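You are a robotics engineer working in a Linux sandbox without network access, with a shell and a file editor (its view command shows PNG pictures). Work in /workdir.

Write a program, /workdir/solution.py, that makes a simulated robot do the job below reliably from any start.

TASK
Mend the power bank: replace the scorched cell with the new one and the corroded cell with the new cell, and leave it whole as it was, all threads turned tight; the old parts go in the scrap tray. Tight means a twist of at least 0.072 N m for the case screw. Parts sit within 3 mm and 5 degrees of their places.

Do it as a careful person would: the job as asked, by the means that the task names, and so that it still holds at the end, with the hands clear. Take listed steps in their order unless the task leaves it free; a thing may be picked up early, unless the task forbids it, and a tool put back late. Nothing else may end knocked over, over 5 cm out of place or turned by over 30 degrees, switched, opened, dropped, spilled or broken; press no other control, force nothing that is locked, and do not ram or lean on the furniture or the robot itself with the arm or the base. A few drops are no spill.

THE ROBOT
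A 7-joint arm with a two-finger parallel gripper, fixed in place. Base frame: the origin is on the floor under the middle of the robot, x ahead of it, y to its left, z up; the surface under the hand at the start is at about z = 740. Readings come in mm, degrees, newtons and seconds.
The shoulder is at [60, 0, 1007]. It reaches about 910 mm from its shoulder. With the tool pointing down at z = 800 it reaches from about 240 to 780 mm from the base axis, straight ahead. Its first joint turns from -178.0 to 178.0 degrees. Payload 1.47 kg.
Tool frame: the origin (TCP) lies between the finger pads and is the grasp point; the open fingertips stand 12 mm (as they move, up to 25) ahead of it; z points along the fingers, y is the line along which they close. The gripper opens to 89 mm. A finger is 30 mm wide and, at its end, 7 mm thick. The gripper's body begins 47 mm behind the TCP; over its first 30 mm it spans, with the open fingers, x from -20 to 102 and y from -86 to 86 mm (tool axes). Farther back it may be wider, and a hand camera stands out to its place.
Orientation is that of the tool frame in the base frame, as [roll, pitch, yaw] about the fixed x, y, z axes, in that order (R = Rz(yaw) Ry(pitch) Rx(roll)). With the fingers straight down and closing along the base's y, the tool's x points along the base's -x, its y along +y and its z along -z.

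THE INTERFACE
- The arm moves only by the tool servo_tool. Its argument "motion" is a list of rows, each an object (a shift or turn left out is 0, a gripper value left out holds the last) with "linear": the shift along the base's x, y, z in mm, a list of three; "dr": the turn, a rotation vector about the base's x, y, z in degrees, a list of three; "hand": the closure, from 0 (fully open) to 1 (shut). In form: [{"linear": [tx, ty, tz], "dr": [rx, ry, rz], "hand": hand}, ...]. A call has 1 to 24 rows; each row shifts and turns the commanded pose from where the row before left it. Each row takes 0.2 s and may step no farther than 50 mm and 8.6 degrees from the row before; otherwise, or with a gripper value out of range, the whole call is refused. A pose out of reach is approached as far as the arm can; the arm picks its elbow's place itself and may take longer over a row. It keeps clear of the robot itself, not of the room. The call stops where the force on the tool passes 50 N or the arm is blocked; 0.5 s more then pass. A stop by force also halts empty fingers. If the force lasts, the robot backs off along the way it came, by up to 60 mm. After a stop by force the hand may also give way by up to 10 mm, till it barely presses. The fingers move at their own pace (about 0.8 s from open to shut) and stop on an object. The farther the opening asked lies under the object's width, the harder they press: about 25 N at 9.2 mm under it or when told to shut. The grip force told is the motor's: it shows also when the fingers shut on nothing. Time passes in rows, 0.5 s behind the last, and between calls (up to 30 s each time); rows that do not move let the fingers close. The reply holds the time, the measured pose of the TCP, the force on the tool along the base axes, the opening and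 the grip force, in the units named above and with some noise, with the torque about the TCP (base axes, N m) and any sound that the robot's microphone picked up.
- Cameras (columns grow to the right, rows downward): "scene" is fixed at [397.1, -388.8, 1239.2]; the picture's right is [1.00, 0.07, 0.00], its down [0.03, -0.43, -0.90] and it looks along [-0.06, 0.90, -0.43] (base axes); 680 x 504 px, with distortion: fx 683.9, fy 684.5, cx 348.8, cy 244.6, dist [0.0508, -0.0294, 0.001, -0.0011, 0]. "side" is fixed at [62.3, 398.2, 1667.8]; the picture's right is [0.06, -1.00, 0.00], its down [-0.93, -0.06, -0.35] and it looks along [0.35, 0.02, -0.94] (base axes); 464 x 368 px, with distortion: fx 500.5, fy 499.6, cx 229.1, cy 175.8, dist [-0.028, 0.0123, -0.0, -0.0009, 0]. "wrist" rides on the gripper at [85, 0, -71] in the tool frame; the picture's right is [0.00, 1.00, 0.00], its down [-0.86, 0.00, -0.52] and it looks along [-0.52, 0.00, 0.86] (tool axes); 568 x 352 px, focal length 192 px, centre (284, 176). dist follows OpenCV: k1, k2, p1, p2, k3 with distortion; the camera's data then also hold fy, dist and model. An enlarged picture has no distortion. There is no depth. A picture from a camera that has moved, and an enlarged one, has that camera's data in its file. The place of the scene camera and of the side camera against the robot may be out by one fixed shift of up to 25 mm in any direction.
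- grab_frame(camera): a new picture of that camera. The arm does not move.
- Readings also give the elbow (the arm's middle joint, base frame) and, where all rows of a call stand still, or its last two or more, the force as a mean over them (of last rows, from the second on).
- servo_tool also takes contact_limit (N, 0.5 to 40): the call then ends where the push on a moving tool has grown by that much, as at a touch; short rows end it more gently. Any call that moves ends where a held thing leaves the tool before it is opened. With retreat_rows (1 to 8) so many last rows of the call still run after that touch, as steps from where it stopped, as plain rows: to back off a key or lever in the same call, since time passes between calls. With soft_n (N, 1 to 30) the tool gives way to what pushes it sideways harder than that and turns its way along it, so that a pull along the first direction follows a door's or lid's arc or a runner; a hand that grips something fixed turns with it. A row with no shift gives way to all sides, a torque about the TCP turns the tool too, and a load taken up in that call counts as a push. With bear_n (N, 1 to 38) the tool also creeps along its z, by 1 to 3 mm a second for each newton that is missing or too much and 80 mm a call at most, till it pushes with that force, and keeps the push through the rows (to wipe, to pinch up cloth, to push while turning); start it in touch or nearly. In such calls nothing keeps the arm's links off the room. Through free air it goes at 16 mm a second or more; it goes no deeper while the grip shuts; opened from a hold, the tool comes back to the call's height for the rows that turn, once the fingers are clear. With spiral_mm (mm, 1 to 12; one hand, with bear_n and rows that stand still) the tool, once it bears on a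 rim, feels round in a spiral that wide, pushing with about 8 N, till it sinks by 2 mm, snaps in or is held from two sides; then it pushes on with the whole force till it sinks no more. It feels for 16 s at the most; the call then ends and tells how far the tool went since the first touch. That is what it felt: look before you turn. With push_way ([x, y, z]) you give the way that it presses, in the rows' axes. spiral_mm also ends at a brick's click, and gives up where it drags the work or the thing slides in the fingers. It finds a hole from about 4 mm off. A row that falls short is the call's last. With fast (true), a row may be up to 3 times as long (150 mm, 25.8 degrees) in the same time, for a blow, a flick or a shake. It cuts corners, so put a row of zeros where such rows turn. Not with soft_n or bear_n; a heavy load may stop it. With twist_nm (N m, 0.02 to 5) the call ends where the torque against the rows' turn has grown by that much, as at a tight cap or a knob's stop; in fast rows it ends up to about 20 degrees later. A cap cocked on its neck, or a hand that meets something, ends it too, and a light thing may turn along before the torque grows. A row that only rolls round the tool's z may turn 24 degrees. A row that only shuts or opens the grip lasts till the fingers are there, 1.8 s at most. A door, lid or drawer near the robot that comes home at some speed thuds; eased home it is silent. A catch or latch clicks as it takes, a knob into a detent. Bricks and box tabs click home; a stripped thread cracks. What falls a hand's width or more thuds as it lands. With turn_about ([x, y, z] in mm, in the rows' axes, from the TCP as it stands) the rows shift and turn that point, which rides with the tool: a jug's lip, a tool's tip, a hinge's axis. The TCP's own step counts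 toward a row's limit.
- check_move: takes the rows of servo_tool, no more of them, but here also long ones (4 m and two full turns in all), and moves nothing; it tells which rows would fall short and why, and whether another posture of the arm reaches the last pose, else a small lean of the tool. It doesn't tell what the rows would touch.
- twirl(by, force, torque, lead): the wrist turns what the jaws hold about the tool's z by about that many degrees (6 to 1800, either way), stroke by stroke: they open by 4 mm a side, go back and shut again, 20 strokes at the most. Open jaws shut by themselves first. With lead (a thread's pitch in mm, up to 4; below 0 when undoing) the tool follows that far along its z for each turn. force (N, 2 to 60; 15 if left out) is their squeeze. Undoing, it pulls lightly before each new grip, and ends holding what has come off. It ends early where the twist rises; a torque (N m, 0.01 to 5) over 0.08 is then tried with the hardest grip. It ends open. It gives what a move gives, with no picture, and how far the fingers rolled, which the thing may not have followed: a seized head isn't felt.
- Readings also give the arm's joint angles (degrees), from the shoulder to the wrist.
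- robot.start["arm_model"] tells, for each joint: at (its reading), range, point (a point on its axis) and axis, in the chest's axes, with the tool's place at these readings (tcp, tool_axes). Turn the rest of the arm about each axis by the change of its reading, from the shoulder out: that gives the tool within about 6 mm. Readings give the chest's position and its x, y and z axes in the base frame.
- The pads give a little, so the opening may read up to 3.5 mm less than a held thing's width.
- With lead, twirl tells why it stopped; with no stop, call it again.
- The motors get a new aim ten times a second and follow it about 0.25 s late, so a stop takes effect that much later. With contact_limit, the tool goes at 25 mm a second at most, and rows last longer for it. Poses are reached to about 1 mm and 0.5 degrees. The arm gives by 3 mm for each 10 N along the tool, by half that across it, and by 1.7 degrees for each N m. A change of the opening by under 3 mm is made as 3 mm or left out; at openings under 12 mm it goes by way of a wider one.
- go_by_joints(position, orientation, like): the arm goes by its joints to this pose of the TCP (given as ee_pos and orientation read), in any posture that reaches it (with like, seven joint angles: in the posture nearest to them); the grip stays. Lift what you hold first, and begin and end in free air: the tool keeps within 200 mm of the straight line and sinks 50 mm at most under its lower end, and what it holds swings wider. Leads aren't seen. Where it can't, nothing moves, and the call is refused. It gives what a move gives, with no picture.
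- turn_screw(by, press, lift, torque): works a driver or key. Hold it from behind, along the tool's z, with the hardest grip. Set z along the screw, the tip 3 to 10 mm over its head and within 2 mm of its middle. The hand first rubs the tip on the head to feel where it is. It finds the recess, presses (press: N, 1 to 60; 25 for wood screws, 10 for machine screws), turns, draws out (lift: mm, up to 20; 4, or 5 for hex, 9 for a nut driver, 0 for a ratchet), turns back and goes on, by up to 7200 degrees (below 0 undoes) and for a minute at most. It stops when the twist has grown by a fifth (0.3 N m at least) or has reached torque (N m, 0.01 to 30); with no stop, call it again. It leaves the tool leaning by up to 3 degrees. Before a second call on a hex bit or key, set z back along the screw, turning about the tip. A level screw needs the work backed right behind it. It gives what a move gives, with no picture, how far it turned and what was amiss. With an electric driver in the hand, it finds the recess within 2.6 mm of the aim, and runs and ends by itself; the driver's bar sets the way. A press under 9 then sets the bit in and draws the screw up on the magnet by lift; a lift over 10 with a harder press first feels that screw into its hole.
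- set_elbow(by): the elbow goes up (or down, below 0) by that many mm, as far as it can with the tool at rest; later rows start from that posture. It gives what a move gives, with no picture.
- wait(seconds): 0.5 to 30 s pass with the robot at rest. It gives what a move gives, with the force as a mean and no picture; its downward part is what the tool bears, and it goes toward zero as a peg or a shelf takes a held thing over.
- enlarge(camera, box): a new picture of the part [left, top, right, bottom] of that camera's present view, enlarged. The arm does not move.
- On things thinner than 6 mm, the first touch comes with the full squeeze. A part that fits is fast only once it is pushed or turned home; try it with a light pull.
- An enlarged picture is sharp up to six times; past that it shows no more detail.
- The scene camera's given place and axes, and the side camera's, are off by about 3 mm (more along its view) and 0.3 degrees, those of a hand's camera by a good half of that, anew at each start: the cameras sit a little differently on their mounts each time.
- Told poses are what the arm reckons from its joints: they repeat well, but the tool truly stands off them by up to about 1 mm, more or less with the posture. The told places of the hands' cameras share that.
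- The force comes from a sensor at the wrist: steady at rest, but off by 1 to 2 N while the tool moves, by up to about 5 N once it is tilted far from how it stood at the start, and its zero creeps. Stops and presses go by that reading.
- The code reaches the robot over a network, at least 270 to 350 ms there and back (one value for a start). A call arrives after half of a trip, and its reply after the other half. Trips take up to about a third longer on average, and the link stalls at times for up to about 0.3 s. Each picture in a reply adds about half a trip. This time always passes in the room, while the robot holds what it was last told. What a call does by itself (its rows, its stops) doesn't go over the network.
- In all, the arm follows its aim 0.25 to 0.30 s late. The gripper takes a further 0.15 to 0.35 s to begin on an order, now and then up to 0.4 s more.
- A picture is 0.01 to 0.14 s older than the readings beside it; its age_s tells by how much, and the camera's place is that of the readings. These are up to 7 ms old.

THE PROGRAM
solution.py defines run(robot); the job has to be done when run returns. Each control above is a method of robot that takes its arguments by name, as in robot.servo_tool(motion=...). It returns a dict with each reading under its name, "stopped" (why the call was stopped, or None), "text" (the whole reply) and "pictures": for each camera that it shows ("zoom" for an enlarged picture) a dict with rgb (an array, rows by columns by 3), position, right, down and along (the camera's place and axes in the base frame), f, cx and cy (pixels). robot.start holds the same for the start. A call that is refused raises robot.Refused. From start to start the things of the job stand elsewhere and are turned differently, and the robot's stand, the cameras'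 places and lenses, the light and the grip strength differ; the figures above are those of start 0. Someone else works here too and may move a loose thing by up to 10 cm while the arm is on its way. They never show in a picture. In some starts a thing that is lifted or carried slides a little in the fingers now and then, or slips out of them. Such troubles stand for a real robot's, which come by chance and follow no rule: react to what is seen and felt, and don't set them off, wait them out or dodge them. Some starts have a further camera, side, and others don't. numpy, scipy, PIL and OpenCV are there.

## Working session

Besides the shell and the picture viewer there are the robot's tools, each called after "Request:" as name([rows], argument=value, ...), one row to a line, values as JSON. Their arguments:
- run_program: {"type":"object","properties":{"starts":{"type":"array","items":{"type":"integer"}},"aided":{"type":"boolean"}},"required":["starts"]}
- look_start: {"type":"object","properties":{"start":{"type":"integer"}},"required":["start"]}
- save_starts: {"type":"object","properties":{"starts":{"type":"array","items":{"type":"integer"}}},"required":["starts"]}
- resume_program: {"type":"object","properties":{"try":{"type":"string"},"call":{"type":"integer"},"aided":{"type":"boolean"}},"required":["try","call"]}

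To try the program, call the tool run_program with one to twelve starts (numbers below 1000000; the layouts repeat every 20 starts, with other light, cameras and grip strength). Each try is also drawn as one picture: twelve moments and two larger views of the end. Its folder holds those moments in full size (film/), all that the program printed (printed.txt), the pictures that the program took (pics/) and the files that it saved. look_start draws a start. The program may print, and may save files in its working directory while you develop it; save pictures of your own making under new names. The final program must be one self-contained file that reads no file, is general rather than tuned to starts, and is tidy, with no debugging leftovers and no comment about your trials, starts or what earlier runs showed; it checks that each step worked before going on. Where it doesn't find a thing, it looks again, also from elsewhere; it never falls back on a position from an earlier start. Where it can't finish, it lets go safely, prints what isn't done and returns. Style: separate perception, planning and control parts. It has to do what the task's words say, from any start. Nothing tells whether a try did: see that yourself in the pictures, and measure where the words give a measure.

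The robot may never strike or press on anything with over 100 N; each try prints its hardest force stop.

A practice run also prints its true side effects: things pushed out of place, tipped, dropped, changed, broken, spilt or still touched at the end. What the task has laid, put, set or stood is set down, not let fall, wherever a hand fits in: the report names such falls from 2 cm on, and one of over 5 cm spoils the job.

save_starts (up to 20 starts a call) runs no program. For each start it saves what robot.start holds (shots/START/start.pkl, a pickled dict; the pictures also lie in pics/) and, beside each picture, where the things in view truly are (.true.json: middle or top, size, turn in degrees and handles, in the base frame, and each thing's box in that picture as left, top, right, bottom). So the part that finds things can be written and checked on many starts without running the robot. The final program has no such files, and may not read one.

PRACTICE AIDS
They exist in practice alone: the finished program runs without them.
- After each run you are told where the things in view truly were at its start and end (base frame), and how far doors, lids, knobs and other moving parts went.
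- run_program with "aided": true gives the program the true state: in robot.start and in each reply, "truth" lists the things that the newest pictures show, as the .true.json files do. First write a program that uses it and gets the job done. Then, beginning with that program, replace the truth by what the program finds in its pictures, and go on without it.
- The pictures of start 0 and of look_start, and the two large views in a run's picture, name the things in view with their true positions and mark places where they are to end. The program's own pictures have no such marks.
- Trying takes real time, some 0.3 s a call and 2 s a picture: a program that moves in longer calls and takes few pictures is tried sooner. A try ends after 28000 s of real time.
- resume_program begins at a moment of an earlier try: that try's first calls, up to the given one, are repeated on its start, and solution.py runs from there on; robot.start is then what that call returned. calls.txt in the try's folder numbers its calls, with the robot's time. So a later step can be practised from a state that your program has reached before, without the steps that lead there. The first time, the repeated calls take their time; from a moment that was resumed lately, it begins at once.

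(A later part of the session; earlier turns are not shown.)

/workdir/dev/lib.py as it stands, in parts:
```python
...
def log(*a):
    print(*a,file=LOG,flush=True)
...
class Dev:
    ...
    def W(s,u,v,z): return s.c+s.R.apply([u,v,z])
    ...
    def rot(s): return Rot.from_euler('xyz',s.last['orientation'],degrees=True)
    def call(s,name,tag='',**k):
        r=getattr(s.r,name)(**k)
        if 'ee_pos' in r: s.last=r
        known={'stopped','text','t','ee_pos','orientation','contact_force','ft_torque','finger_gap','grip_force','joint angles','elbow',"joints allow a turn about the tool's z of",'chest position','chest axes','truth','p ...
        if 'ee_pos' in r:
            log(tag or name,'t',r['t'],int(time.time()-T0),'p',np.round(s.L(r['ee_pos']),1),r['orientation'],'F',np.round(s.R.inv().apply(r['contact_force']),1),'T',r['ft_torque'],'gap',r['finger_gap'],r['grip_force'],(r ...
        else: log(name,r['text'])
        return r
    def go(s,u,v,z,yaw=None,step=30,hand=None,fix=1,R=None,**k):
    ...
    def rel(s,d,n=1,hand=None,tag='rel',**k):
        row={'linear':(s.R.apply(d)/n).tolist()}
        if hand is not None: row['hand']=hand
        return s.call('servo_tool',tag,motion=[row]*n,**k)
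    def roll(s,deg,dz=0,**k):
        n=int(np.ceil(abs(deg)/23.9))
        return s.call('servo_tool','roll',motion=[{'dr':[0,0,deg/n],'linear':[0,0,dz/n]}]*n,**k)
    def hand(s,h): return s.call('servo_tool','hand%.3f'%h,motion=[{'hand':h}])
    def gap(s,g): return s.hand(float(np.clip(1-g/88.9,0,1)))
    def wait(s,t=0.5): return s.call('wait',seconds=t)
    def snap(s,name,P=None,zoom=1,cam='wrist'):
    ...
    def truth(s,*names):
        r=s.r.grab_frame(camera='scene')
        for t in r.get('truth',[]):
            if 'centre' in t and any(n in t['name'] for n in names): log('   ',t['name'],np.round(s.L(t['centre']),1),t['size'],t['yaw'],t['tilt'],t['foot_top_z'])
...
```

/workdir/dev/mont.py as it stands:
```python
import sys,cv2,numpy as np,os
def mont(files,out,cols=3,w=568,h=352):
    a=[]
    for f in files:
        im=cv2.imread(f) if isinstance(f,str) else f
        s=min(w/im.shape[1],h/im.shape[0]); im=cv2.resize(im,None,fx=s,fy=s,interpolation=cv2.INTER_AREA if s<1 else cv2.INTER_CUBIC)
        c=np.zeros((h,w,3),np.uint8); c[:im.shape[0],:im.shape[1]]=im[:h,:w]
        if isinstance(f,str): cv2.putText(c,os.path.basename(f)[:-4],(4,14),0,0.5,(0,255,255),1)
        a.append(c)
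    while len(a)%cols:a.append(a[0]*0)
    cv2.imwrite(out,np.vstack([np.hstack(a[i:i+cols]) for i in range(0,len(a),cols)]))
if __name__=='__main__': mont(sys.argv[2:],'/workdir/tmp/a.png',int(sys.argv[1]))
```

```bash
cd /workdir/runs/009*; grep -v '^go' log.txt | cut -c1-170 ; python3 ../../dev/mont.py 3 a[0-4].png c[0234].png; tail -3 calls.txt
```

```text
rel t 425.0 31 p [  0.2  -0.5 838.9] [-179.9, -0.2, -44.9] F [-0.1  0.4  0.2] T [-0.06, 0.04, 0.02] gap 27.3 0.1  
rel t 426.0 32 p [  0.2  -0.3 839. ] [-179.9, -0.2, -44.9] F [-0.2  0.4  0.2] T [-0.07, 0.04, 0.02] gap 27.3 0.0  
hand1.000 t 427.7 33 p [  0.3  -0.5 840.3] [-179.9, -0.2, -44.9] F [-0.1  0.4  0.3] T [-0.08, 0.04, 0.02] gap 24.6 25.1  {'mean force': [0.15, 0.36, 0.22]}
rel t 433.1 36 p [  0.5  -0.3 859.5] [-179.9, -0.2, -44.9] F [-0.3 -0.   0.1] T [-0.04, -0.02, 0.02] gap 24.6 24.8  
wait t 434.4 36 p [  0.5  -0.4 859.4] [-179.9, -0.2, -44.9] F [-0.3  0.1  0.2] T [-0.05, 0.0, 0.01] gap 24.6 25.0  {'mean force': [-0.13, 0.22, 0.11]}
    lower case [ -0.1  -0.3 789. ] [140.0, 32.0, 87.0] -45.0 0 [746.0, 833.0]
    circuit board [ -0.1  -0.3 843. ] [132.0, 24.0, 16.0] -45.0 0 [836.0, 851.0]
rel t 446.0 45 p [ -0.3 -79.9 765.3] [-179.9, -0.2, -44.9] F [-0.2  0.6  0.3] T [-0.07, 0.05, 0.01] gap 24.6 25.1 stopped in row 22: the force on the tool changed by as m
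    circuit board [ -0.8 -80.2 749. ] [132.0, 24.0, 16.0] -45.0 0 [742.0, 757.0]
hand0.708 t 448.3 46 p [ -0.4 -79.9 765.3] [180.0, -0.2, -44.9] F [-0.2  0.6  0.3] T [-0.09, 0.06, 0.02] gap 26.5 0.0  {'mean force': [0.28, 0.61, 0.29]}
rel t 449.3 47 p [ -0.4 -79.7 785.4] [-179.9, -0.2, -44.9] F [-0.6  0.5  0.1] T [-0.12, 0.01, 0.01] gap 26.5 0.1  
hand1.000 t 461.1 51 p [-21.1   0.  819.6] [-179.9, 0.2, -44.7] F [-0.2  0.8  0.1] T [-0.08, 0.06, 0.02] gap 16.0 24.8  {'mean force': [0.4, 0.61, 0.13]}
rel t 466.0 53 p [-20.9   0.7 839.5] [-179.9, 0.2, -44.7] F [-0.1  0.4  0.2] T [-0.05, 0.05, 0.02] gap 16.0 24.6  
wait t 467.3 54 p [-20.8   0.5 840. ] [-179.9, 0.2, -44.7] F [-0.2  0.5  0.2] T [-0.07, 0.04, 0.01] gap 16.0 25.1  {'mean force': [0.21, 0.46, 0.17]}
    lower case [ -0.1  -0.3 789. ] [140.0, 32.0, 87.0] -45.0 0 [746.0, 833.0]
    scorched cell [-22.    0.4 802. ] [16.0, 16.0, 65.0] -45.0 0 [770.0, 835.0]
    corroded cell [ 21.1  -0.3 782. ] [16.0, 16.0, 65.0] -45.0 0 [750.0, 815.0]
rel t 470.6 56 p [-21.    0.  910.2] [-179.9, 0.2, -44.7] F [-0.2  0.5 -0.1] T [-0.07, 0.05, 0.01] gap 16.0 25.1  
rel t 480.6 61 p [-240.6   -4.1  811.6] [-180.0, -0.2, -45.0] F [-0.3  0.3  0.9] T [-0.06, 0.03, 0.02] gap 16.0 24.8 stopped in row 23: the force on the tool changed by a
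hand0.663 t 482.3 62 p [-240.6   -4.1  811.6] [-180.0, -0.2, -45.0] F [-0.2  0.5  0.4] T [-0.07, 0.04, 0.02] gap 30.0 0.0  {'mean force': [0.13, 0.44, 0.45]}
    scorched cell [-240.5   -4.6  774. ] [16.0, 16.0, 65.0] -45.0 0 [742.0, 807.0]
    corroded cell [ 21.1  -0.3 782. ] [16.0, 16.0, 65.0] -45.0 0 [750.0, 815.0]
hand1.000 t 490.0 65 p [ 21.5  -0.5 819.3] [179.9, -0.1, -45.1] F [-0.6  0.4  0.7] T [-0.11, 0.0, 0.02] gap 16.0 24.6  {'mean force': [-0.1, 0.7, 0.57]}
rel t 494.9 68 p [ 22.1   0.4 839.3] [180.0, -0.1, -45.1] F [-0.6  0.3  0.1] T [-0.1, 0.02, 0.02] gap 16.0 24.6  
wait t 496.3 68 p [ 22.1   0.2 839.1] [179.9, -0.1, -45.1] F [-0.4  0.4 -0.1] T [-0.09, 0.03, 0.02] gap 16.0 25.0  {'mean force': [-0.05, 0.69, -0.07]}
    lower case [ -0.1  -0.3 789. ] [140.0, 32.0, 87.0] -45.0 0 [746.0, 833.0]
    scorched cell [-240.5   -4.6  774. ] [16.0, 16.0, 65.0] -45.0 0 [742.0, 807.0]
    corroded cell [ 21.1  -0.3 803. ] [16.0, 16.0, 65.0] -45.0 0 [770.0, 835.0]
rel t 499.7 71 p [ 21.5  -0.1 909.2] [179.9, -0.1, -45.1] F [-0.1  0.4  0. ] T [-0.05, 0.05, 0.02] gap 16.0 25.0  
rel t 510.1 76 p [-241.1   25.7  811.1] [179.8, 0.0, -45.0] F [-0.   0.6  0.8] T [-0.05, 0.07, 0.02] gap 16.0 24.5 stopped in row 24: the force on the tool changed by as 
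hand0.663 t 511.6 77 p [-241.1   25.7  811. ] [179.8, 0.0, -45.0] F [-0.1  0.6  0.3] T [-0.06, 0.08, 0.02] gap 30.0 0.1  {'mean force': [0.38, 0.46, 0.4]}
    scorched cell [-240.5   -4.6  774. ] [16.0, 16.0, 65.0] -46.0 0 [742.0, 807.0]
    corroded cell [-241.9   25.1  774. ] [16.0, 16.0, 65.0] -45.0 0 [742.0, 807.0]
hand1.000 t 523.3 81 p [219.1 -27.6 813.7] [180.0, -0.1, 134.7] F [0.2 0.4 0.5] T [-0.02, 0.07, 0.01] gap 16.0 25.0  {'mean force': [0.3, 0.14, 0.48]}
rel t 528.1 84 p [219.2 -27.5 833.5] [180.0, 0.0, 134.7] F [-0.   0.6 -0.1] T [-0.06, 0.08, 0.02] gap 16.0 24.9  
wait t 529.4 84 p [219.1 -27.6 834.2] [180.0, -0.1, 134.7] F [-0.1  0.4  0.1] T [-0.07, 0.05, 0.02] gap 16.0 25.1  {'mean force': [0.21, 0.39, 0.03]}
rel t 537.9 89 p [-21.1   0.9 849.5] [180.0, 0.3, 135.0] F [0.1 0.8 0.7] T [-0.03, 0.1, 0.02] gap 16.0 25.0 stopped in row 6: the force on the tool changed by as much as 
wait t 539.2 90 p [-21.    0.6 849.5] [180.0, 0.3, 135.0] F [0.1 0.8 0.6] T [-0.04, 0.12, 0.01] gap 16.0 25.1  {'mean force': [0.73, 0.52, 0.63]}
    cell [-42.5  -0.3 782. ] [16.0, 16.0, 65.0] -45.0 0 [750.0, 815.0]
    cell [-19.2   0.4 812. ] [16.0, 16.0, 65.0] -45.0 1 [780.0, 845.0]
    cell [ -0.1  -0.3 782. ] [16.0, 16.0, 65.0] -45.0 0 [750.0, 815.0]
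    cell [280.6 -27.9 776. ] [16.0, 16.0, 65.0] -45.0 0 [744.0, 809.0]
    cell [ 42.3  -0.3 782. ] [16.0, 16.0, 65.0] -45.0 0 [750.0, 815.0]
    scorched cell [-240.5   -4.6  774. ] [16.0, 16.0, 65.0] -46.0 0 [742.0, 807.0]
    corroded cell [-241.9   25.1  774. ] [16.0, 16.0, 65.0] -45.0 0 [742.0, 807.0]
172 537.9 s servo_tool
173 539.2 s wait
174 539.5 s grab_frame
```

View /workdir/tmp/a.png

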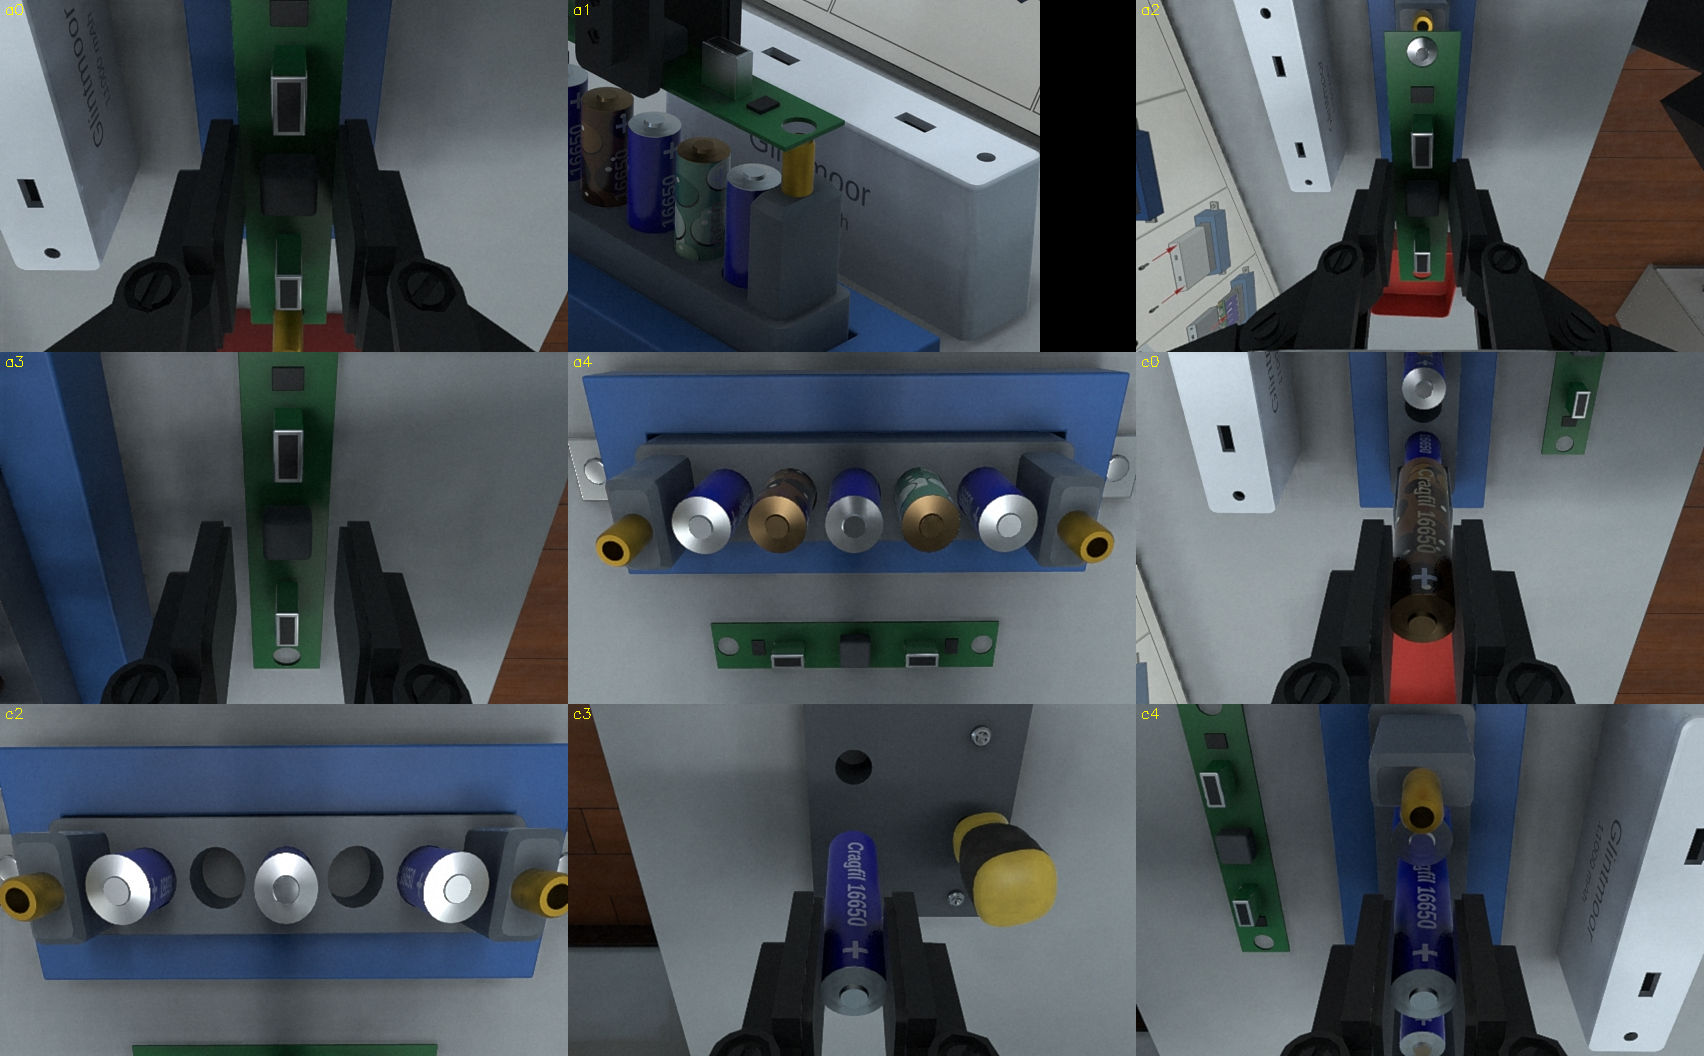

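```bash
cd /workdir; cat > solution.py <<'E'
import sys; sys.path.insert(0,'/workdir/dev')
from lib import *
def run(robot):
    d=Dev(robot,(378.3,364.16),-45)
    d.go(0,0,900,180,hand=0.8,fix=0)
    rng=np.random.default_rng(0)
    def mv(rows,**k):
        d.last=d.r.servo_tool(motion=[{'linear':[float(x) for x in v[:3]],'dr':[float(x) for x in v[3:]] or [0,0,0]} for v in rows],**k)
    for st in (0.04,0.14,0.049):
        p=d.pos
        for i in range(3): mv([[0,0,st]]*24)
        log('rounding',st,st*72,d.pos-p)
        for i in range(3): mv([[0,0,-st]]*24)
    c=d.W(0,0,900)
    def err(): 
        tip=d.pos+d.rot.apply([0,0,35]); return d.R.inv().apply(tip-c+[0,0,35])
    Z=np.zeros(3)
    def K(): 
        v=rng.normal(size=3); return np.round(v/np.linalg.norm(v),1)
    S={'kick3':lambda k:[3*k,Z,-3*k,Z],'kick3n':lambda k:[3*k,-3*k],'kick10':lambda k:[10*k,Z,-10*k,Z],'damp':lambda k:[3*k,Z,-5*k,Z,3*k,Z,-k,Z],
       'slow':lambda k:[4*k]+[-0.5*k]*8+[Z],'circle':lambda k:[[2,0,0],[-2,2,1],[-2,-2,-1],[2,-2,-1],[1,2,1],[-1,1,0],[-1,-1,0],[1,0,0],Z]}
    for n,f in S.items():
        E=[]
        for i in range(14):
            mv(f(K())); E.append(err())
        E=np.array(E); log(n,'mean',E.mean(0).round(2),'sd',E.std(0).round(2),'lat',np.hypot(E[:,0],E[:,1]).round(1))
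    log(d.last['joint angles'])
    for i in range(5):
        mv([[0,0,10],[0,0,-10]]); e=[err().round(1)]
        for j in range(3): d.last=d.r.wait(seconds=0.5); e.append(err().round(1))
        log(*e)
E
```

```text
(no output)
```

Request:
run_program(starts=[0], aided=true)

```text
start 0: the program ran to its end; ended at 305 s after 123 calls; force stops 0; side effects: none; picture: runs/010_start0/film.png
truly, at the start (base frame, mm): lower case middle [378.0, 364.0, 789.0], turned -45.0 degrees; circuit board middle [378.0, 364.0, 824.0], turned -45.0 degrees; top cover middle [378.0, 364.0, 808.0], turned -45.0 degrees; cell middle [514.0, 189.0, 776.0], turned -45.0 degrees; cell middle [557.0, 146.0, 776.0], turned -45.0 degrees; case screw middle [336.0, 406.0, 833.0], turned -45.0 degrees; case screw middle [420.0, 322.0, 833.0], turned -45.0 degrees; scrap tray top [215.0, 542.0, 742.0], turned -50.0 degrees; stubby screwdriver middle [578.0, 214.0, 792.0], turned -3.0 degrees; leaflet middle [504.0, 634.0, 873.0], turned -46.0 degrees; scrap tray middle [215.0, 542.0, 755.0], turned -50.0 degrees
truly, at the end (base frame, mm): lower case middle [378.0, 364.0, 789.0], turned -45.0 degrees; circuit board middle [378.0, 364.0, 824.0], turned -45.0 degrees; top cover middle [378.0, 364.0, 808.0], turned -45.0 degrees; cell middle [514.0, 189.0, 776.0], turned -45.0 degrees; cell middle [557.0, 146.0, 776.0], turned -45.0 degrees; case screw middle [336.0, 406.0, 833.0], turned -45.0 degrees; case screw middle [420.0, 322.0, 833.0], turned -45.0 degrees; scrap tray top [215.0, 542.0, 742.0], turned -50.0 degrees; stubby screwdriver middle [578.0, 214.0, 792.0], turned -3.0 degrees; scrap tray middle [215.0, 542.0, 755.0], turned -50.0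 degrees; leaflet middle [504.0, 634.0, 873.0], turned -46.0 degrees
```

```bash
cd /workdir; cat runs/010_start0/log.txt
```

```text
go t 1.9 0 p [ -0.4  -0.  900.9] [179.6, 0.0, 134.9] F [0.4 0.3 0.3] T [0.03, 0.06, 0.0] gap 17.9 0.0  
rounding 0.04 2.88 [ 0.  -0.1 -1. ]
rounding 0.14 10.080000000000002 [ 0.  -0.2  6.9]
rounding 0.049 3.528 [-0.1  0.   0. ]
kick3 mean [-0.45 -0.08 -0.11] sd [0.27 0.16 0.22] lat [0.3 0.2 0.1 0.3 0.4 0.5 0.9 0.7 0.7 0.7 0.8 0.7 0.6 0.3]
kick3n mean [-0.39  0.03 -0.13] sd [0.17 0.15 0.39] lat [0.2 0.4 0.7 0.6 0.4 0.3 0.6 0.2 0.2 0.3 0.3 0.4 0.5 0.7]
kick10 mean [-0.18 -0.1   0.04] sd [0.23 0.26 0.32] lat [0.3 0.4 0.1 0.1 0.5 0.5 0.6 0.4 0.5 0.7 0.1 0.3 0.3 0.3]
damp mean [-0.38  0.03 -0.06] sd [0.21 0.32 0.35] lat [0.  0.4 0.5 0.4 0.4 0.3 0.2 0.7 0.6 0.8 0.6 0.8 0.6 0.6]
slow mean [-0.55 -0.28  0.77] sd [0.5  0.45 0.67] lat [0.7 0.2 0.1 0.8 0.5 0.9 0.6 0.3 0.6 0.  1.3 1.4 1.6 1.5]
circle mean [-1.59 -1.17  0.58] sd [0.37 0.27 0.19] lat [1.8 1.5 1.5 2.4 2.2 2.4 1.4 1.9 1.5 2.3 2.5 2.  2.3 2. ]
[42.3, 6.7, 6.9, 120.5, -1.0, 52.7, -85.3]
[-1.3 -1.5  0.9] [-1.3 -1.7  0.7] [-1.3 -1.7  0.7] [-1.3 -1.7  0.7]
[-1.4 -1.   0.5] [-1.4 -1.1  0.5] [-1.4 -1.1  0.5] [-1.4 -1.1  0.5]
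[-1.3 -1.   0.6] [-1.4 -1.   0.7] [-1.4 -1.   0.7] [-1.4 -1.   0.7]
[-1.4 -1.6  1.2] [-1.4 -1.8  1. ] [-1.4 -1.8  1. ] [-1.4 -1.8  1. ]
[-1.2 -1.3  1.1] [-1.2 -1.2  1. ] [-1.2 -1.2  1. ] [-1.2 -1.2  1. ]
```

```bash
cd /workdir; cat > solution.py <<'E'
import sys; sys.path.insert(0,'/workdir/dev')
from lib import *
def run(robot):
    d=Dev(robot,(378.3,364.16),-45)
    d.truth('case screw')
    d.gap(18); d.rel([0,0,30],2); d.truth('case screw'); d.roll(-200)
    d.go(0,0,900,0,hand=0.4,fix=0)
    d.go(0,0,835,0,fix=0); d.hand(1)
    for i in range(3):
        d.rel([0,0,4],8,contact_limit=10); d.wait(); d.truth('cover','lower','case screw')
E
```

```text
(no output)
```

Request:
resume_program(try="007_start0", call=67, aided=true)

```text
start 0: the program ran to its end; ended at 375 s after 17 calls; force stops 0; side effects: pb hood is still touched; picture: runs/011_start0/film.png
truly, at the start (base frame, mm): lower case middle [378.0, 364.0, 789.0], turned -45.0 degrees; circuit board middle [378.0, 364.0, 824.0], turned -45.0 degrees; top cover middle [378.0, 364.0, 808.0], turned -45.0 degrees; cell middle [514.0, 189.0, 776.0], turned -45.0 degrees; cell middle [557.0, 146.0, 776.0], turned -45.0 degrees; case screw middle [336.0, 406.0, 833.0], turned -45.0 degrees; case screw middle [420.0, 322.0, 833.0], turned -45.0 degrees; scrap tray top [215.0, 542.0, 742.0], turned -50.0 degrees; stubby screwdriver middle [578.0, 214.0, 792.0], turned -3.0 degrees; leaflet middle [504.0, 634.0, 873.0], turned -46.0 degrees; scrap tray middle [215.0, 542.0, 755.0], turned -50.0 degrees
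truly, at the end (base frame, mm): lower case middle [378.0, 364.0, 789.0], turned -45.0 degrees; circuit board middle [377.0, 364.0, 824.0], turned -45.0 degrees; top cover middle [377.0, 364.0, 819.0], turned -45.0 degrees; cell middle [348.0, 394.0, 782.0], turned -45.0 degrees; cell middle [514.0, 189.0, 776.0], turned -45.0 degrees; cell middle [378.0, 364.0, 782.0], turned -45.0 degrees; cell middle [557.0, 146.0, 776.0], turned -45.0 degrees; case screw middle [543.0, 240.0, 767.0], turned -72.0 degrees; case screw middle [420.0, 322.0, 844.0], turned 31.0 degrees; corroded cell middle [393.0, 349.0, 782.0], turned -45.0 degrees; scrap tray top [215.0, 542.0, 742.0], turned -50.0 degrees; stubby screwdriver middle [578.0, 214.0, 792.0], turned -3.0 degrees; scrap tray middle [215.0, 542.0, 755.0], turned -50.0 degrees; leaflet middle [504.0, 634.0, 873.0], turned -46.0 degrees
```

```bash
cd /workdir/runs/011*; grep -v '^go' log.txt | cut -c1-170
```

```text
    case screw [204.3  28.7 767. ] [9.0, 9.0, 14.0] -72.0 0 [760.0, 774.0]
    case screw [ 58.6  -1.  838. ] [9.0, 9.0, 14.0] 31.0 0 [831.0, 845.0]
hand0.798 t 352.1 70 p [ 59.2  -0.2 861.8] [-179.8, 0.0, -153.7] F [-0.1  0.2  0.6] T [-0.02, 0.02, 0.01] gap 17.9 0.0  {'mean force': [0.01, 0.26, 0.56]}
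rel t 353.4 70 p [ 59.5  -0.1 891.8] [-180.0, -0.2, -153.7] F [0.1 0.2 0. ] T [-0.02, 0.02, 0.01] gap 17.9 0.1  
    case screw [204.3  28.7 767. ] [9.0, 9.0, 14.0] -72.0 0 [760.0, 774.0]
    case screw [ 58.6  -1.  838. ] [9.0, 9.0, 14.0] 31.0 0 [831.0, 845.0]
roll t 356.5 72 p [ 59.4   0.3 891.8] [-179.9, -0.1, 6.4] F [0.1 0.2 0.7] T [-0.02, 0.04, 0.01] gap 17.9 0.0  
hand1.000 t 361.9 73 p [  0.6  -0.6 835. ] [179.8, 0.2, -44.7] F [-0.3 -0.   0.4] T [-0.06, -0.01, 0.01] gap 32.0 24.8  {'mean force': [-0.25, 0.31, 0.49]}
rel t 364.3 75 p [  0.3  -0.3 838.6] [179.8, 0.2, -44.7] F [-0.1  0.1 -0.3] T [-0.02, 0.01, 0.01] gap 32.0 24.6  
wait t 365.7 76 p [  0.3  -0.3 838.5] [179.8, 0.2, -44.7] F [-0.2  0.1 -0.3] T [-0.02, 0.0, 0.01] gap 32.0 24.5  {'mean force': [-0.01, 0.18, -0.37]}
    lower case [ -0.1  -0.3 789. ] [140.0, 32.0, 87.0] -45.0 0 [746.0, 833.0]
    top cover [ -0.8  -1.  812. ] [140.0, 32.0, 56.0] -45.0 0 [784.0, 839.0]
    case screw [204.3  28.7 767. ] [9.0, 9.0, 14.0] -72.0 0 [760.0, 774.0]
    case screw [ 59.3  -0.3 838. ] [9.0, 9.0, 14.0] 31.0 0 [831.0, 845.0]
rel t 368.6 78 p [  0.3  -0.2 843.2] [179.8, 0.2, -44.7] F [-0.1  0.1 -0.1] T [-0.02, 0.0, 0.01] gap 32.0 24.7  
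wait t 370.0 79 p [  0.3  -0.3 843. ] [179.8, 0.2, -44.7] F [-0.1  0.1 -0.2] T [-0.01, 0.02, 0.01] gap 32.0 25.2  {'mean force': [-0.02, 0.09, -0.22]}
    lower case [ -0.1  -0.3 789. ] [140.0, 32.0, 87.0] -45.0 0 [746.0, 833.0]
    top cover [ -0.8  -1.  816. ] [140.0, 32.0, 56.0] -45.0 0 [788.0, 844.0]
    case screw [204.3  28.7 767. ] [9.0, 9.0, 14.0] -72.0 0 [760.0, 774.0]
    case screw [ 59.3  -0.3 841. ] [9.0, 9.0, 14.0] 31.0 0 [834.0, 848.0]
rel t 373.1 81 p [  0.5  -0.4 846.5] [179.8, 0.2, -44.7] F [-0.1  0.3  0. ] T [-0.05, 0.02, 0.01] gap 32.0 24.8  
wait t 374.4 82 p [  0.5  -0.5 846.4] [179.8, 0.2, -44.7] F [-0.1  0.3 -0.1] T [-0.05, 0.02, 0.01] gap 32.0 24.9  {'mean force': [0.09, 0.31, -0.07]}
    lower case [ -0.1  -0.3 789. ] [140.0, 32.0, 87.0] -45.0 0 [746.0, 833.0]
    top cover [ -0.8  -1.  819. ] [140.0, 32.0, 56.0] -45.0 0 [791.0, 847.0]
    case screw [204.3  28.7 767. ] [9.0, 9.0, 14.0] -72.0 0 [760.0, 774.0]
    case screw [ 59.3  -0.3 844. ] [9.0, 9.0, 14.0] 31.0 0 [837.0, 851.0]
```

```bash
cd /workdir; tail -3 runs/011*/calls.txt; cat > solution.py <<'E'
import sys; sys.path.insert(0,'/workdir/dev')
from lib import *
def run(robot):
    d=Dev(robot,(378.3,364.16),-45)
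    d.rel([0,0,60],6); d.rel([0,30,0],2); d.snap('a0',(30,30,900),1.3); d.rel([0,-30,0],2)
    d.rel([0,0,-15],3); d.rel([0,0,-48],24,contact_limit=4); d.rel([0,0,-12],24,contact_limit=4); d.wait(); d.truth('cover','lower','case screw')
    d.gap(50); d.rel([0,0,60],3); d.truth('cover','lower','case screw')
    d.go(59.5,0,900,90,fix=0,hand=0.8); d.snap('a1',(59.5,0,843),6)
    q=d.last['joint angles'][6]; d.roll(-(-120-q))
    d.go(59.5,0,867,step=10,fix=0); d.snap('a2',(59.5,0,843),6)
    z=867
    for i in range(11):
        d.hand(1); r=d.roll(-240,-1.0 if i%2==0 else 0,twist_nm=0.1); d.wait(); d.truth('case screw')
        if r['stopped']: break
        d.gap(15); d.roll(240)
    d.snap('a3',(59.5,0,843),6)
    for i in range(12):
        d.call('servo_tool','tw',motion=[{'dr':[0,0,-2]}]*2+[{}]*2); 
    d.truth('case screw','lower')
E
```

```text
82 373.1 s servo_tool
83 374.4 s wait
84 374.7 s grab_frame
```

Request:
resume_program(try="011_start0", call=83, aided=true)

```text
start 0: the program ran to its end; ended at 552 s after 97 calls; force stops 0; side effects: none; picture: runs/012_start0/film.png
truly, at the start (base frame, mm): lower case middle [378.0, 364.0, 789.0], turned -45.0 degrees; circuit board middle [378.0, 364.0, 824.0], turned -45.0 degrees; top cover middle [378.0, 364.0, 808.0], turned -45.0 degrees; cell middle [514.0, 189.0, 776.0], turned -45.0 degrees; cell middle [557.0, 146.0, 776.0], turned -45.0 degrees; case screw middle [336.0, 406.0, 833.0], turned -45.0 degrees; case screw middle [420.0, 322.0, 833.0], turned -45.0 degrees; scrap tray top [215.0, 542.0, 742.0], turned -50.0 degrees; stubby screwdriver middle [578.0, 214.0, 792.0], turned -3.0 degrees; leaflet middle [504.0, 634.0, 873.0], turned -46.0 degrees; scrap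 tray middle [215.0, 542.0, 755.0], turned -50.0 degrees
truly, at the end (base frame, mm): lower case middle [378.0, 364.0, 789.0], turned -45.0 degrees; circuit board middle [378.0, 364.0, 824.0], turned -45.0 degrees; top cover middle [378.0, 364.0, 808.0], turned -45.0 degrees; cell middle [514.0, 189.0, 776.0], turned -45.0 degrees; cell middle [557.0, 146.0, 776.0], turned -45.0 degrees; case screw middle [543.0, 240.0, 767.0], turned -72.0 degrees; case screw middle [420.0, 322.0, 833.0], turned 13.0 degrees; scrap tray top [215.0, 542.0, 742.0], turned -50.0 degrees; stubby screwdriver middle [578.0, 214.0, 792.0], turned -3.0 degrees; leaflet middle [504.0, 634.0, 873.0], turned -46.0 degrees; scrap tray middle [215.0, 542.0, 755.0], turned -50.0 degrees
```

```bash
cd /workdir/runs/012*; grep -v -E '^go|204.3|^hand' log.txt | cut -c1-230; python3 ../../dev/mont.py 2 a?.png
```

```text
rel t 376.4 15 p [  0.3  -0.3 907.7] [179.8, 0.2, -44.7] F [-0.   0.3 -0.4] T [-0.03, 0.04, 0.01] gap 32.0 25.0  
rel t 377.7 15 p [  0.7  30.3 906.8] [179.8, 0.2, -44.8] F [-0.1  0.2 -0.4] T [-0.02, 0.02, 0.01] gap 32.0 24.8  
rel t 379.4 17 p [  0.5  -0.5 906.4] [179.8, 0.2, -44.7] F [ 0.1  0.2 -0.2] T [-0.03, 0.05, 0.01] gap 32.0 24.9  
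rel t 380.8 18 p [  1.   -0.1 892.1] [179.8, 0.2, -44.8] F [ 0.1  0.2 -0.3] T [-0.02, 0.05, 0.01] gap 32.0 24.6  
rel t 386.5 21 p [  0.6  -0.3 844.5] [179.8, 0.2, -44.7] F [ 0.1  0.4 -0.4] T [-0.04, 0.06, 0.01] gap 32.0 24.6  
rel t 392.1 24 p [  0.3  -0.  835. ] [179.8, 0.2, -44.7] F [-0.   0.1  1.1] T [-0.03, 0.01, 0.01] gap 32.0 25.4 stopped in row 24: the force on the tool changed by as much as was asked; the commanded pose now lies on the r 
wait t 393.4 25 p [  0.3  -0.  835. ] [179.8, 0.2, -44.7] F [ 0.  -0.1  0.8] T [-0.01, 0.01, 0.01] gap 32.0 25.3  {'mean force': [0.03, -0.03, 0.91]}
    lower case [ -0.1  -0.3 789. ] [140.0, 32.0, 87.0] -45.0 0 [746.0, 833.0]
    top cover [ -0.8   0.4 808. ] [140.0, 32.0, 56.0] -45.0 0 [780.0, 836.0]
    case screw [ 59.3  -0.3 838. ] [9.0, 9.0, 14.0] 31.0 0 [831.0, 845.0]
rel t 397.1 27 p [  0.5  -0.2 895.7] [179.8, 0.2, -44.7] F [-0.4  0.1  0. ] T [-0.06, -0.02, 0.01] gap 49.9 0.1  
    lower case [ -0.1  -0.3 789. ] [140.0, 32.0, 87.0] -45.0 0 [746.0, 833.0]
    top cover [ -0.8   0.4 808. ] [140.0, 32.0, 56.0] -45.0 0 [780.0, 836.0]
    case screw [ 59.3  -0.3 838. ] [9.0, 9.0, 14.0] 31.0 0 [831.0, 845.0]
roll t 403.1 30 p [ 59.7  -0.  899. ] [180.0, 0.1, 167.8] F [-0.2  0.4  0.4] T [-0.07, 0.03, 0.01] gap 17.9 0.0  
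roll t 410.2 34 p [ 59.9   0.8 868.3] [179.8, 0.0, -72.5] F [ 0.6 -0.8  4.3] T [-0.05, 0.06, 0.02] gap 0.0 18.9  
wait t 411.6 35 p [ 59.9   0.9 868.3] [179.8, 0.0, -72.5] F [ 0.2 -0.6  4.5] T [-0.05, 0.08, 0.02] gap 0.0 18.0  {'mean force': [-0.3, -0.69, 4.48]}
    case screw [ 59.3   1.1 837. ] [9.0, 9.0, 14.0] 156.0 0 [830.0, 844.0]
roll t 417.1 37 p [ 59.7  -0.4 865.9] [-179.9, -0.1, 167.9] F [-0.4  0.4  0.1] T [-0.08, 0.02, 0.01] gap 14.8 0.1  
roll t 422.0 40 p [ 59.6  -0.  865.8] [-179.9, 0.0, -72.5] F [-0.6  0.6  0.3] T [-0.09, 0.0, 0.01] gap 9.0 25.1  
wait t 423.4 41 p [ 59.7   0.  865.9] [-179.9, 0.0, -72.4] F [-0.5  0.5  0.4] T [-0.09, 0.0, 0.01] gap 9.0 25.4  {'mean force': [-0.04, 0.72, 0.36]}
    case screw [ 58.6   0.4 837. ] [9.0, 9.0, 14.0] -85.0 0 [830.0, 844.0]
roll t 428.4 43 p [ 59.4  -0.3 865.7] [179.7, 0.0, 167.8] F [-0.1  0.1  0. ] T [-0.03, 0.02, 0.02] gap 14.8 0.1  
roll t 433.1 46 p [ 59.9   0.  865.8] [179.9, 0.0, -72.8] F [-0.2 -0.2  3. ] T [-0.06, 0.03, 0.01] gap 9.0 24.9  
wait t 434.4 47 p [ 59.9   0.  865.8] [179.9, 0.0, -72.7] F [-0.2 -0.1  3.1] T [-0.06, 0.04, 0.01] gap 9.0 25.1  {'mean force': [-0.23, 0.03, 3.03]}
    case screw [ 60.    0.4 836. ] [9.0, 9.0, 14.0] 35.0 0 [829.0, 843.0]
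roll t 439.4 49 p [ 59.9   0.3 865.6] [179.7, 0.0, 168.0] F [-0.3  0.4  0.4] T [-0.07, 0.03, 0.02] gap 15.2 0.1  
roll t 443.9 51 p [ 59.7   0.1 865.3] [179.9, 0.0, -72.5] F [0.8 0.  0.5] T [-0.04, 0.02, 0.01] gap 9.0 24.8  
wait t 445.3 52 p [ 59.7   0.1 865.3] [179.9, 0.1, -72.3] F [0.2 0.4 0.5] T [-0.03, 0.02, 0.0] gap 9.0 25.0  {'mean force': [0.53, 0.07, 0.5]}
    case screw [ 59.3  -0.3 835. ] [9.0, 9.0, 14.0] 156.0 0 [828.0, 842.0]
roll t 450.4 55 p [ 59.9   0.3 865.4] [179.9, -0.2, 167.8] F [-0.3  0.4  0. ] T [-0.08, 0.05, 0.02] gap 15.2 0.1  
roll t 455.1 57 p [ 58.9   0.5 866.3] [-179.9, 0.2, -72.1] F [-1.3 -0.   4. ] T [-0.08, 0.06, 0.03] gap 0.0 19.1  
wait t 456.4 58 p [ 59.    0.4 866.3] [-179.9, 0.2, -72.1] F [-1.3  0.1  3.9] T [-0.07, 0.05, 0.03] gap 0.0 19.1  {'mean force': [-0.89, 1.01, 3.93]}
    case screw [ 59.3   1.1 835. ] [9.0, 9.0, 14.0] -83.0 0 [828.0, 842.0]
roll t 461.4 61 p [ 58.9   0.1 864.3] [179.8, 0.1, 167.8] F [-0.   0.7  0.4] T [-0.08, 0.09, 0.02] gap 14.8 0.1  
roll t 466.1 64 p [ 59.8   0.  863.6] [-180.0, 0.0, -72.5] F [-0.4  0.8  0.3] T [-0.09, 0.06, 0.01] gap 9.0 24.4  
wait t 467.4 65 p [ 59.8   0.  863.6] [-180.0, 0.0, -72.4] F [-0.3  0.7  0.3] T [-0.09, 0.05, 0.01] gap 9.0 25.3  {'mean force': [0.26, 0.71, 0.33]}
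    case screw [ 59.3  -0.3 834. ] [9.0, 9.0, 14.0] 71.0 0 [827.0, 841.0]
roll t 472.7 67 p [ 59.1   0.  864.1] [179.7, -0.1, 167.9] F [-0.6  0.6  0.6] T [-0.1, 0.01, 0.01] gap 14.4 0.0  
roll t 477.4 70 p [ 59.7   0.3 865.2] [180.0, -0.1, -72.6] F [-0.3 -1.   4.5] T [-0.1, 0.04, 0.01] gap 0.0 18.7  
wait t 478.8 71 p [ 59.7   0.3 865.2] [180.0, -0.1, -72.6] F [-0.1 -0.8  4.3] T [-0.09, 0.05, 0.02] gap 0.0 18.8  {'mean force': [-0.68, -0.46, 4.27]}
    case screw [ 59.3   1.1 834. ] [9.0, 9.0, 14.0] -177.0 0 [827.0, 841.0]
roll t 484.2 74 p [ 59.1  -0.1 862.9] [180.0, -0.1, 167.8] F [-0.6  0.6  0.3] T [-0.11, 0.02, 0.01] gap 14.8 0.1  
roll t 488.7 77 p [ 59.5   0.2 862.5] [-179.9, -0.2, -72.5] F [0.4 0.2 0.4] T [-0.11, 0.01, 0.01] gap 9.0 24.9  
wait t 490.0 78 p [ 59.5   0.2 862.5] [-179.9, -0.1, -72.3] F [-0.4  0.6  0.4] T [-0.11, -0.01, 0.02] gap 9.0 24.6  {'mean force': [0.21, 0.58, 0.39]}
    case screw [ 59.3  -0.3 833. ] [9.0, 9.0, 14.0] -57.0 0 [826.0, 840.0]
roll t 495.1 80 p [ 59.8  -0.4 862.7] [179.7, -0.1, 167.6] F [-0.4  0.6  0.2] T [-0.1, 0.04, 0.02] gap 14.8 0.0  
roll t 499.8 83 p [ 59.4  -0.2 862.1] [179.8, -0.1, -72.5] F [-0.2  0.9  0.2] T [-0.08, 0.09, 0.01] gap 9.0 24.8  
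wait t 501.1 84 p [ 59.4  -0.2 862.1] [179.8, -0.1, -72.3] F [-0.1  0.8  0.2] T [-0.09, 0.09, 0.01] gap 9.0 24.8  {'mean force': [0.49, 0.74, 0.23]}
    case screw [ 59.3  -0.3 833. ] [9.0, 9.0, 14.0] 63.0 0 [826.0, 840.0]
roll t 506.1 87 p [ 59.2   0.1 862.2] [-180.0, -0.2, 167.6] F [-0.4  1.   0.7] T [-0.13, 0.07, 0.02] gap 14.4 0.0  
roll t 512.4 91 p [ 59.6  -0.5 861.2] [179.9, 0.0, -72.6] F [-0.1  0.2  0.2] T [-0.08, 0.05, 0.03] gap 9.0 25.0  
wait t 513.7 92 p [ 59.5  -0.5 861.2] [180.0, 0.0, -72.5] F [0.4 0.6 0.3] T [-0.08, 0.06, 0.01] gap 9.0 24.8  {'mean force': [0.52, 0.18, 0.29]}
    case screw [ 59.3  -0.3 833. ] [9.0, 9.0, 14.0] 14.0 0 [826.0, 840.0]
roll t 519.1 94 p [ 59.9  -0.4 861.6] [179.8, -0.2, 167.5] F [-0.2  0.6  0.2] T [-0.09, 0.07, 0.02] gap 15.2 0.0  
roll t 524.8 98 p [ 59.9  -0.7 861. ] [179.9, 0.1, -72.6] F [-0.6 -0.1  0.3] T [-0.06, 0.04, 0.0] gap 9.0 25.1  
wait t 526.2 99 p [ 59.9  -0.5 861. ] [179.9, 0.2, -72.5] F [-0.4  0.1  0.4] T [-0.07, 0.04, 0.01] gap 9.0 24.7  {'mean force': [-0.34, 0.35, 0.27]}
    case screw [ 59.3  -0.3 833. ] [9.0, 9.0, 14.0] 13.0 0 [826.0, 840.0]
roll t 531.1 102 p [ 59.5  -0.5 861.1] [179.8, -0.1, 167.9] F [-0.2  0.6  0.6] T [-0.07, 0.06, 0.01] gap 14.8 0.1  
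tw t 533.3 104 p [ 59.3   0.4 861.2] [179.8, 0.0, 163.6] F [0.2 0.8 0.4] T [-0.04, 0.12, 0.01] gap 15.2 0.1  {'mean force': [0.71, 0.44, 0.47]}
tw t 534.9 105 p [ 59.7  -0.7 861.4] [179.8, 0.0, 159.7] F [-0.1  0.4  0.4] T [-0.05, 0.04, 0.02] gap 15.2 0.1  {'mean force': [0.24, 0.4, 0.37]}
tw t 536.6 106 p [ 59.7  -0.7 861.5] [179.8, 0.0, 155.7] F [-0.1  0.6  0.4] T [-0.06, 0.07, 0.01] gap 14.8 0.0  {'mean force': [0.35, 0.55, 0.38]}
tw t 538.2 107 p [ 59.9  -0.7 861.4] [179.8, -0.1, 151.9] F [-0.1  0.8  0.7] T [-0.08, 0.09, 0.01] gap 14.8 0.3  {'mean force': [0.41, 0.52, 0.69]}
tw t 539.9 107 p [ 58.9   0.3 861.1] [179.8, -0.1, 147.9] F [-1.6  0.8  2.6] T [-0.06, 0.04, 0.01] gap 14.8 0.0  {'mean force': [-0.46, 1.22, 2.0]}
tw t 541.5 108 p [ 59.9  -0.3 861.2] [179.9, -0.1, 143.5] F [0.1 0.6 0.7] T [-0.06, 0.07, 0.02] gap 14.8 0.1  {'mean force': [0.47, 0.43, 0.98]}
tw t 543.2 109 p [ 59.4   0.5 861.3] [179.9, -0.2, 139.6] F [-0.2  0.5  0.2] T [-0.07, 0.04, 0.02] gap 15.2 0.0  {'mean force': [0.26, 0.59, 0.26]}
tw t 544.8 110 p [ 59.4   0.4 861.4] [179.9, -0.2, 135.7] F [0.2 0.6 0.5] T [-0.04, 0.09, 0.01] gap 14.8 0.1  {'mean force': [0.47, 0.33, 0.41]}
tw t 546.4 111 p [ 58.9   0.3 861.2] [179.9, -0.2, 131.7] F [-1.3 -0.   2.7] T [-0.07, 0.12, 0.0] gap 15.2 0.5  {'mean force': [-0.75, 0.75, 2.53]}
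tw t 548.1 112 p [ 59.6   0.2 861.3] [180.0, -0.2, 127.8] F [0.1 0.6 0.5] T [-0.05, 0.08, 0.02] gap 15.2 0.0  {'mean force': [0.45, 0.17, 0.64]}
tw t 549.8 113 p [ 59.7   0.2 861.3] [180.0, -0.2, 123.8] F [-0.2  0.5  0.2] T [-0.07, 0.04, 0.01] gap 15.2 0.1  {'mean force': [0.22, 0.47, 0.21]}
tw t 551.4 114 p [ 59.1  -0.1 861.3] [180.0, -0.2, 119.5] F [-0.2  0.4  0.4] T [-0.05, 0.04, 0.01] gap 15.2 0.1  {'mean force': [0.13, 0.5, 0.54]}
    lower case [ -0.1  -0.3 789. ] [140.0, 32.0, 87.0] -45.0 0 [746.0, 833.0]
    case screw [ 59.3  -0.3 833. ] [9.0, 9.0, 14.0] 13.0 0 [826.0, 840.0]
```

View /workdir/tmp/a.png

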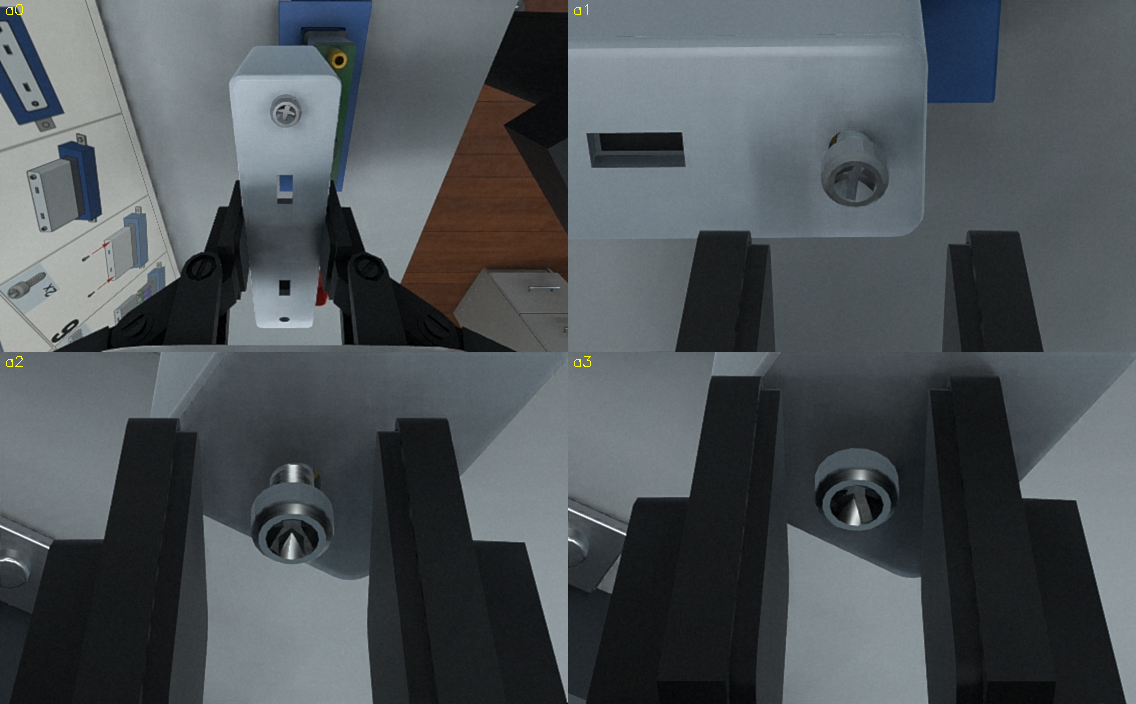

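```bash
cd /workdir; grep -E ' (495\.1|499\.8|501\.1|506\.1) s' runs/012*/calls.txt; cat > solution.py <<'E'
import sys; sys.path.insert(0,'/workdir/dev')
from lib import *
def run(robot):
    d=Dev(robot,(378.3,364.16),-45)
    d.rel([0,0,-1]); d.hand(1)
    for tw in (0.04,0.06,0.07,0.08,0.09,0.1):
        r=d.call('servo_tool','tw%g'%tw,motion=[{'dr':[0,0,-3]}]*20,twist_nm=tw); d.truth('case screw'); log(r['stopped'])
        if tw==0.07: d.gap(15); d.roll(100); d.hand(1)
    d.gap(15); d.roll(100)
    for tq in (0.08,0.1,0.12,0.15,0.2):
        r=d.call('twirl',by=90,torque=tq,lead=0.8,force=60); d.truth('case screw'); log(r['text'].split('chest axes')[0][:200] if 0 else '')
E
```

```text
148 495.1 s servo_tool
150 499.8 s servo_tool
151 501.1 s wait
154 506.1 s servo_tool
```

Request:
resume_program(try="012_start0", call=154, aided=true)

```text
start 0: the program ran to its end; ended at 611 s after 29 calls; force stops 0; side effects: pb hood is still touched; picture: runs/013_start0/film.png
truly, at the start (base frame, mm): lower case middle [378.0, 364.0, 789.0], turned -45.0 degrees; circuit board middle [378.0, 364.0, 824.0], turned -45.0 degrees; top cover middle [378.0, 364.0, 808.0], turned -45.0 degrees; cell middle [514.0, 189.0, 776.0], turned -45.0 degrees; cell middle [557.0, 146.0, 776.0], turned -45.0 degrees; case screw middle [336.0, 406.0, 833.0], turned -45.0 degrees; case screw middle [420.0, 322.0, 833.0], turned -45.0 degrees; scrap tray top [215.0, 542.0, 742.0], turned -50.0 degrees; stubby screwdriver middle [578.0, 214.0, 792.0], turned -3.0 degrees; leaflet middle [504.0, 634.0, 873.0], turned -46.0 degrees; scrap tray middle [215.0, 542.0, 755.0], turned -50.0 degrees
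truly, at the end (base frame, mm): lower case middle [378.0, 364.0, 789.0], turned -45.0 degrees; circuit board middle [379.0, 365.0, 824.0], turned -45.0 degrees; top cover middle [378.0, 364.0, 808.0], turned -45.0 degrees; cell middle [514.0, 189.0, 776.0], turned -45.0 degrees; cell middle [557.0, 146.0, 776.0], turned -45.0 degrees; case screw middle [543.0, 240.0, 767.0], turned -72.0 degrees; case screw middle [420.0, 322.0, 833.0], turned -6.0 degrees; scrap tray top [215.0, 542.0, 742.0], turned -50.0 degrees; stubby screwdriver middle [578.0, 214.0, 792.0], turned -3.0 degrees; leaflet middle [504.0, 634.0, 873.0], turned -46.0 degrees; scrap tray middle [215.0, 542.0, 755.0], turned -50.0 degrees
```

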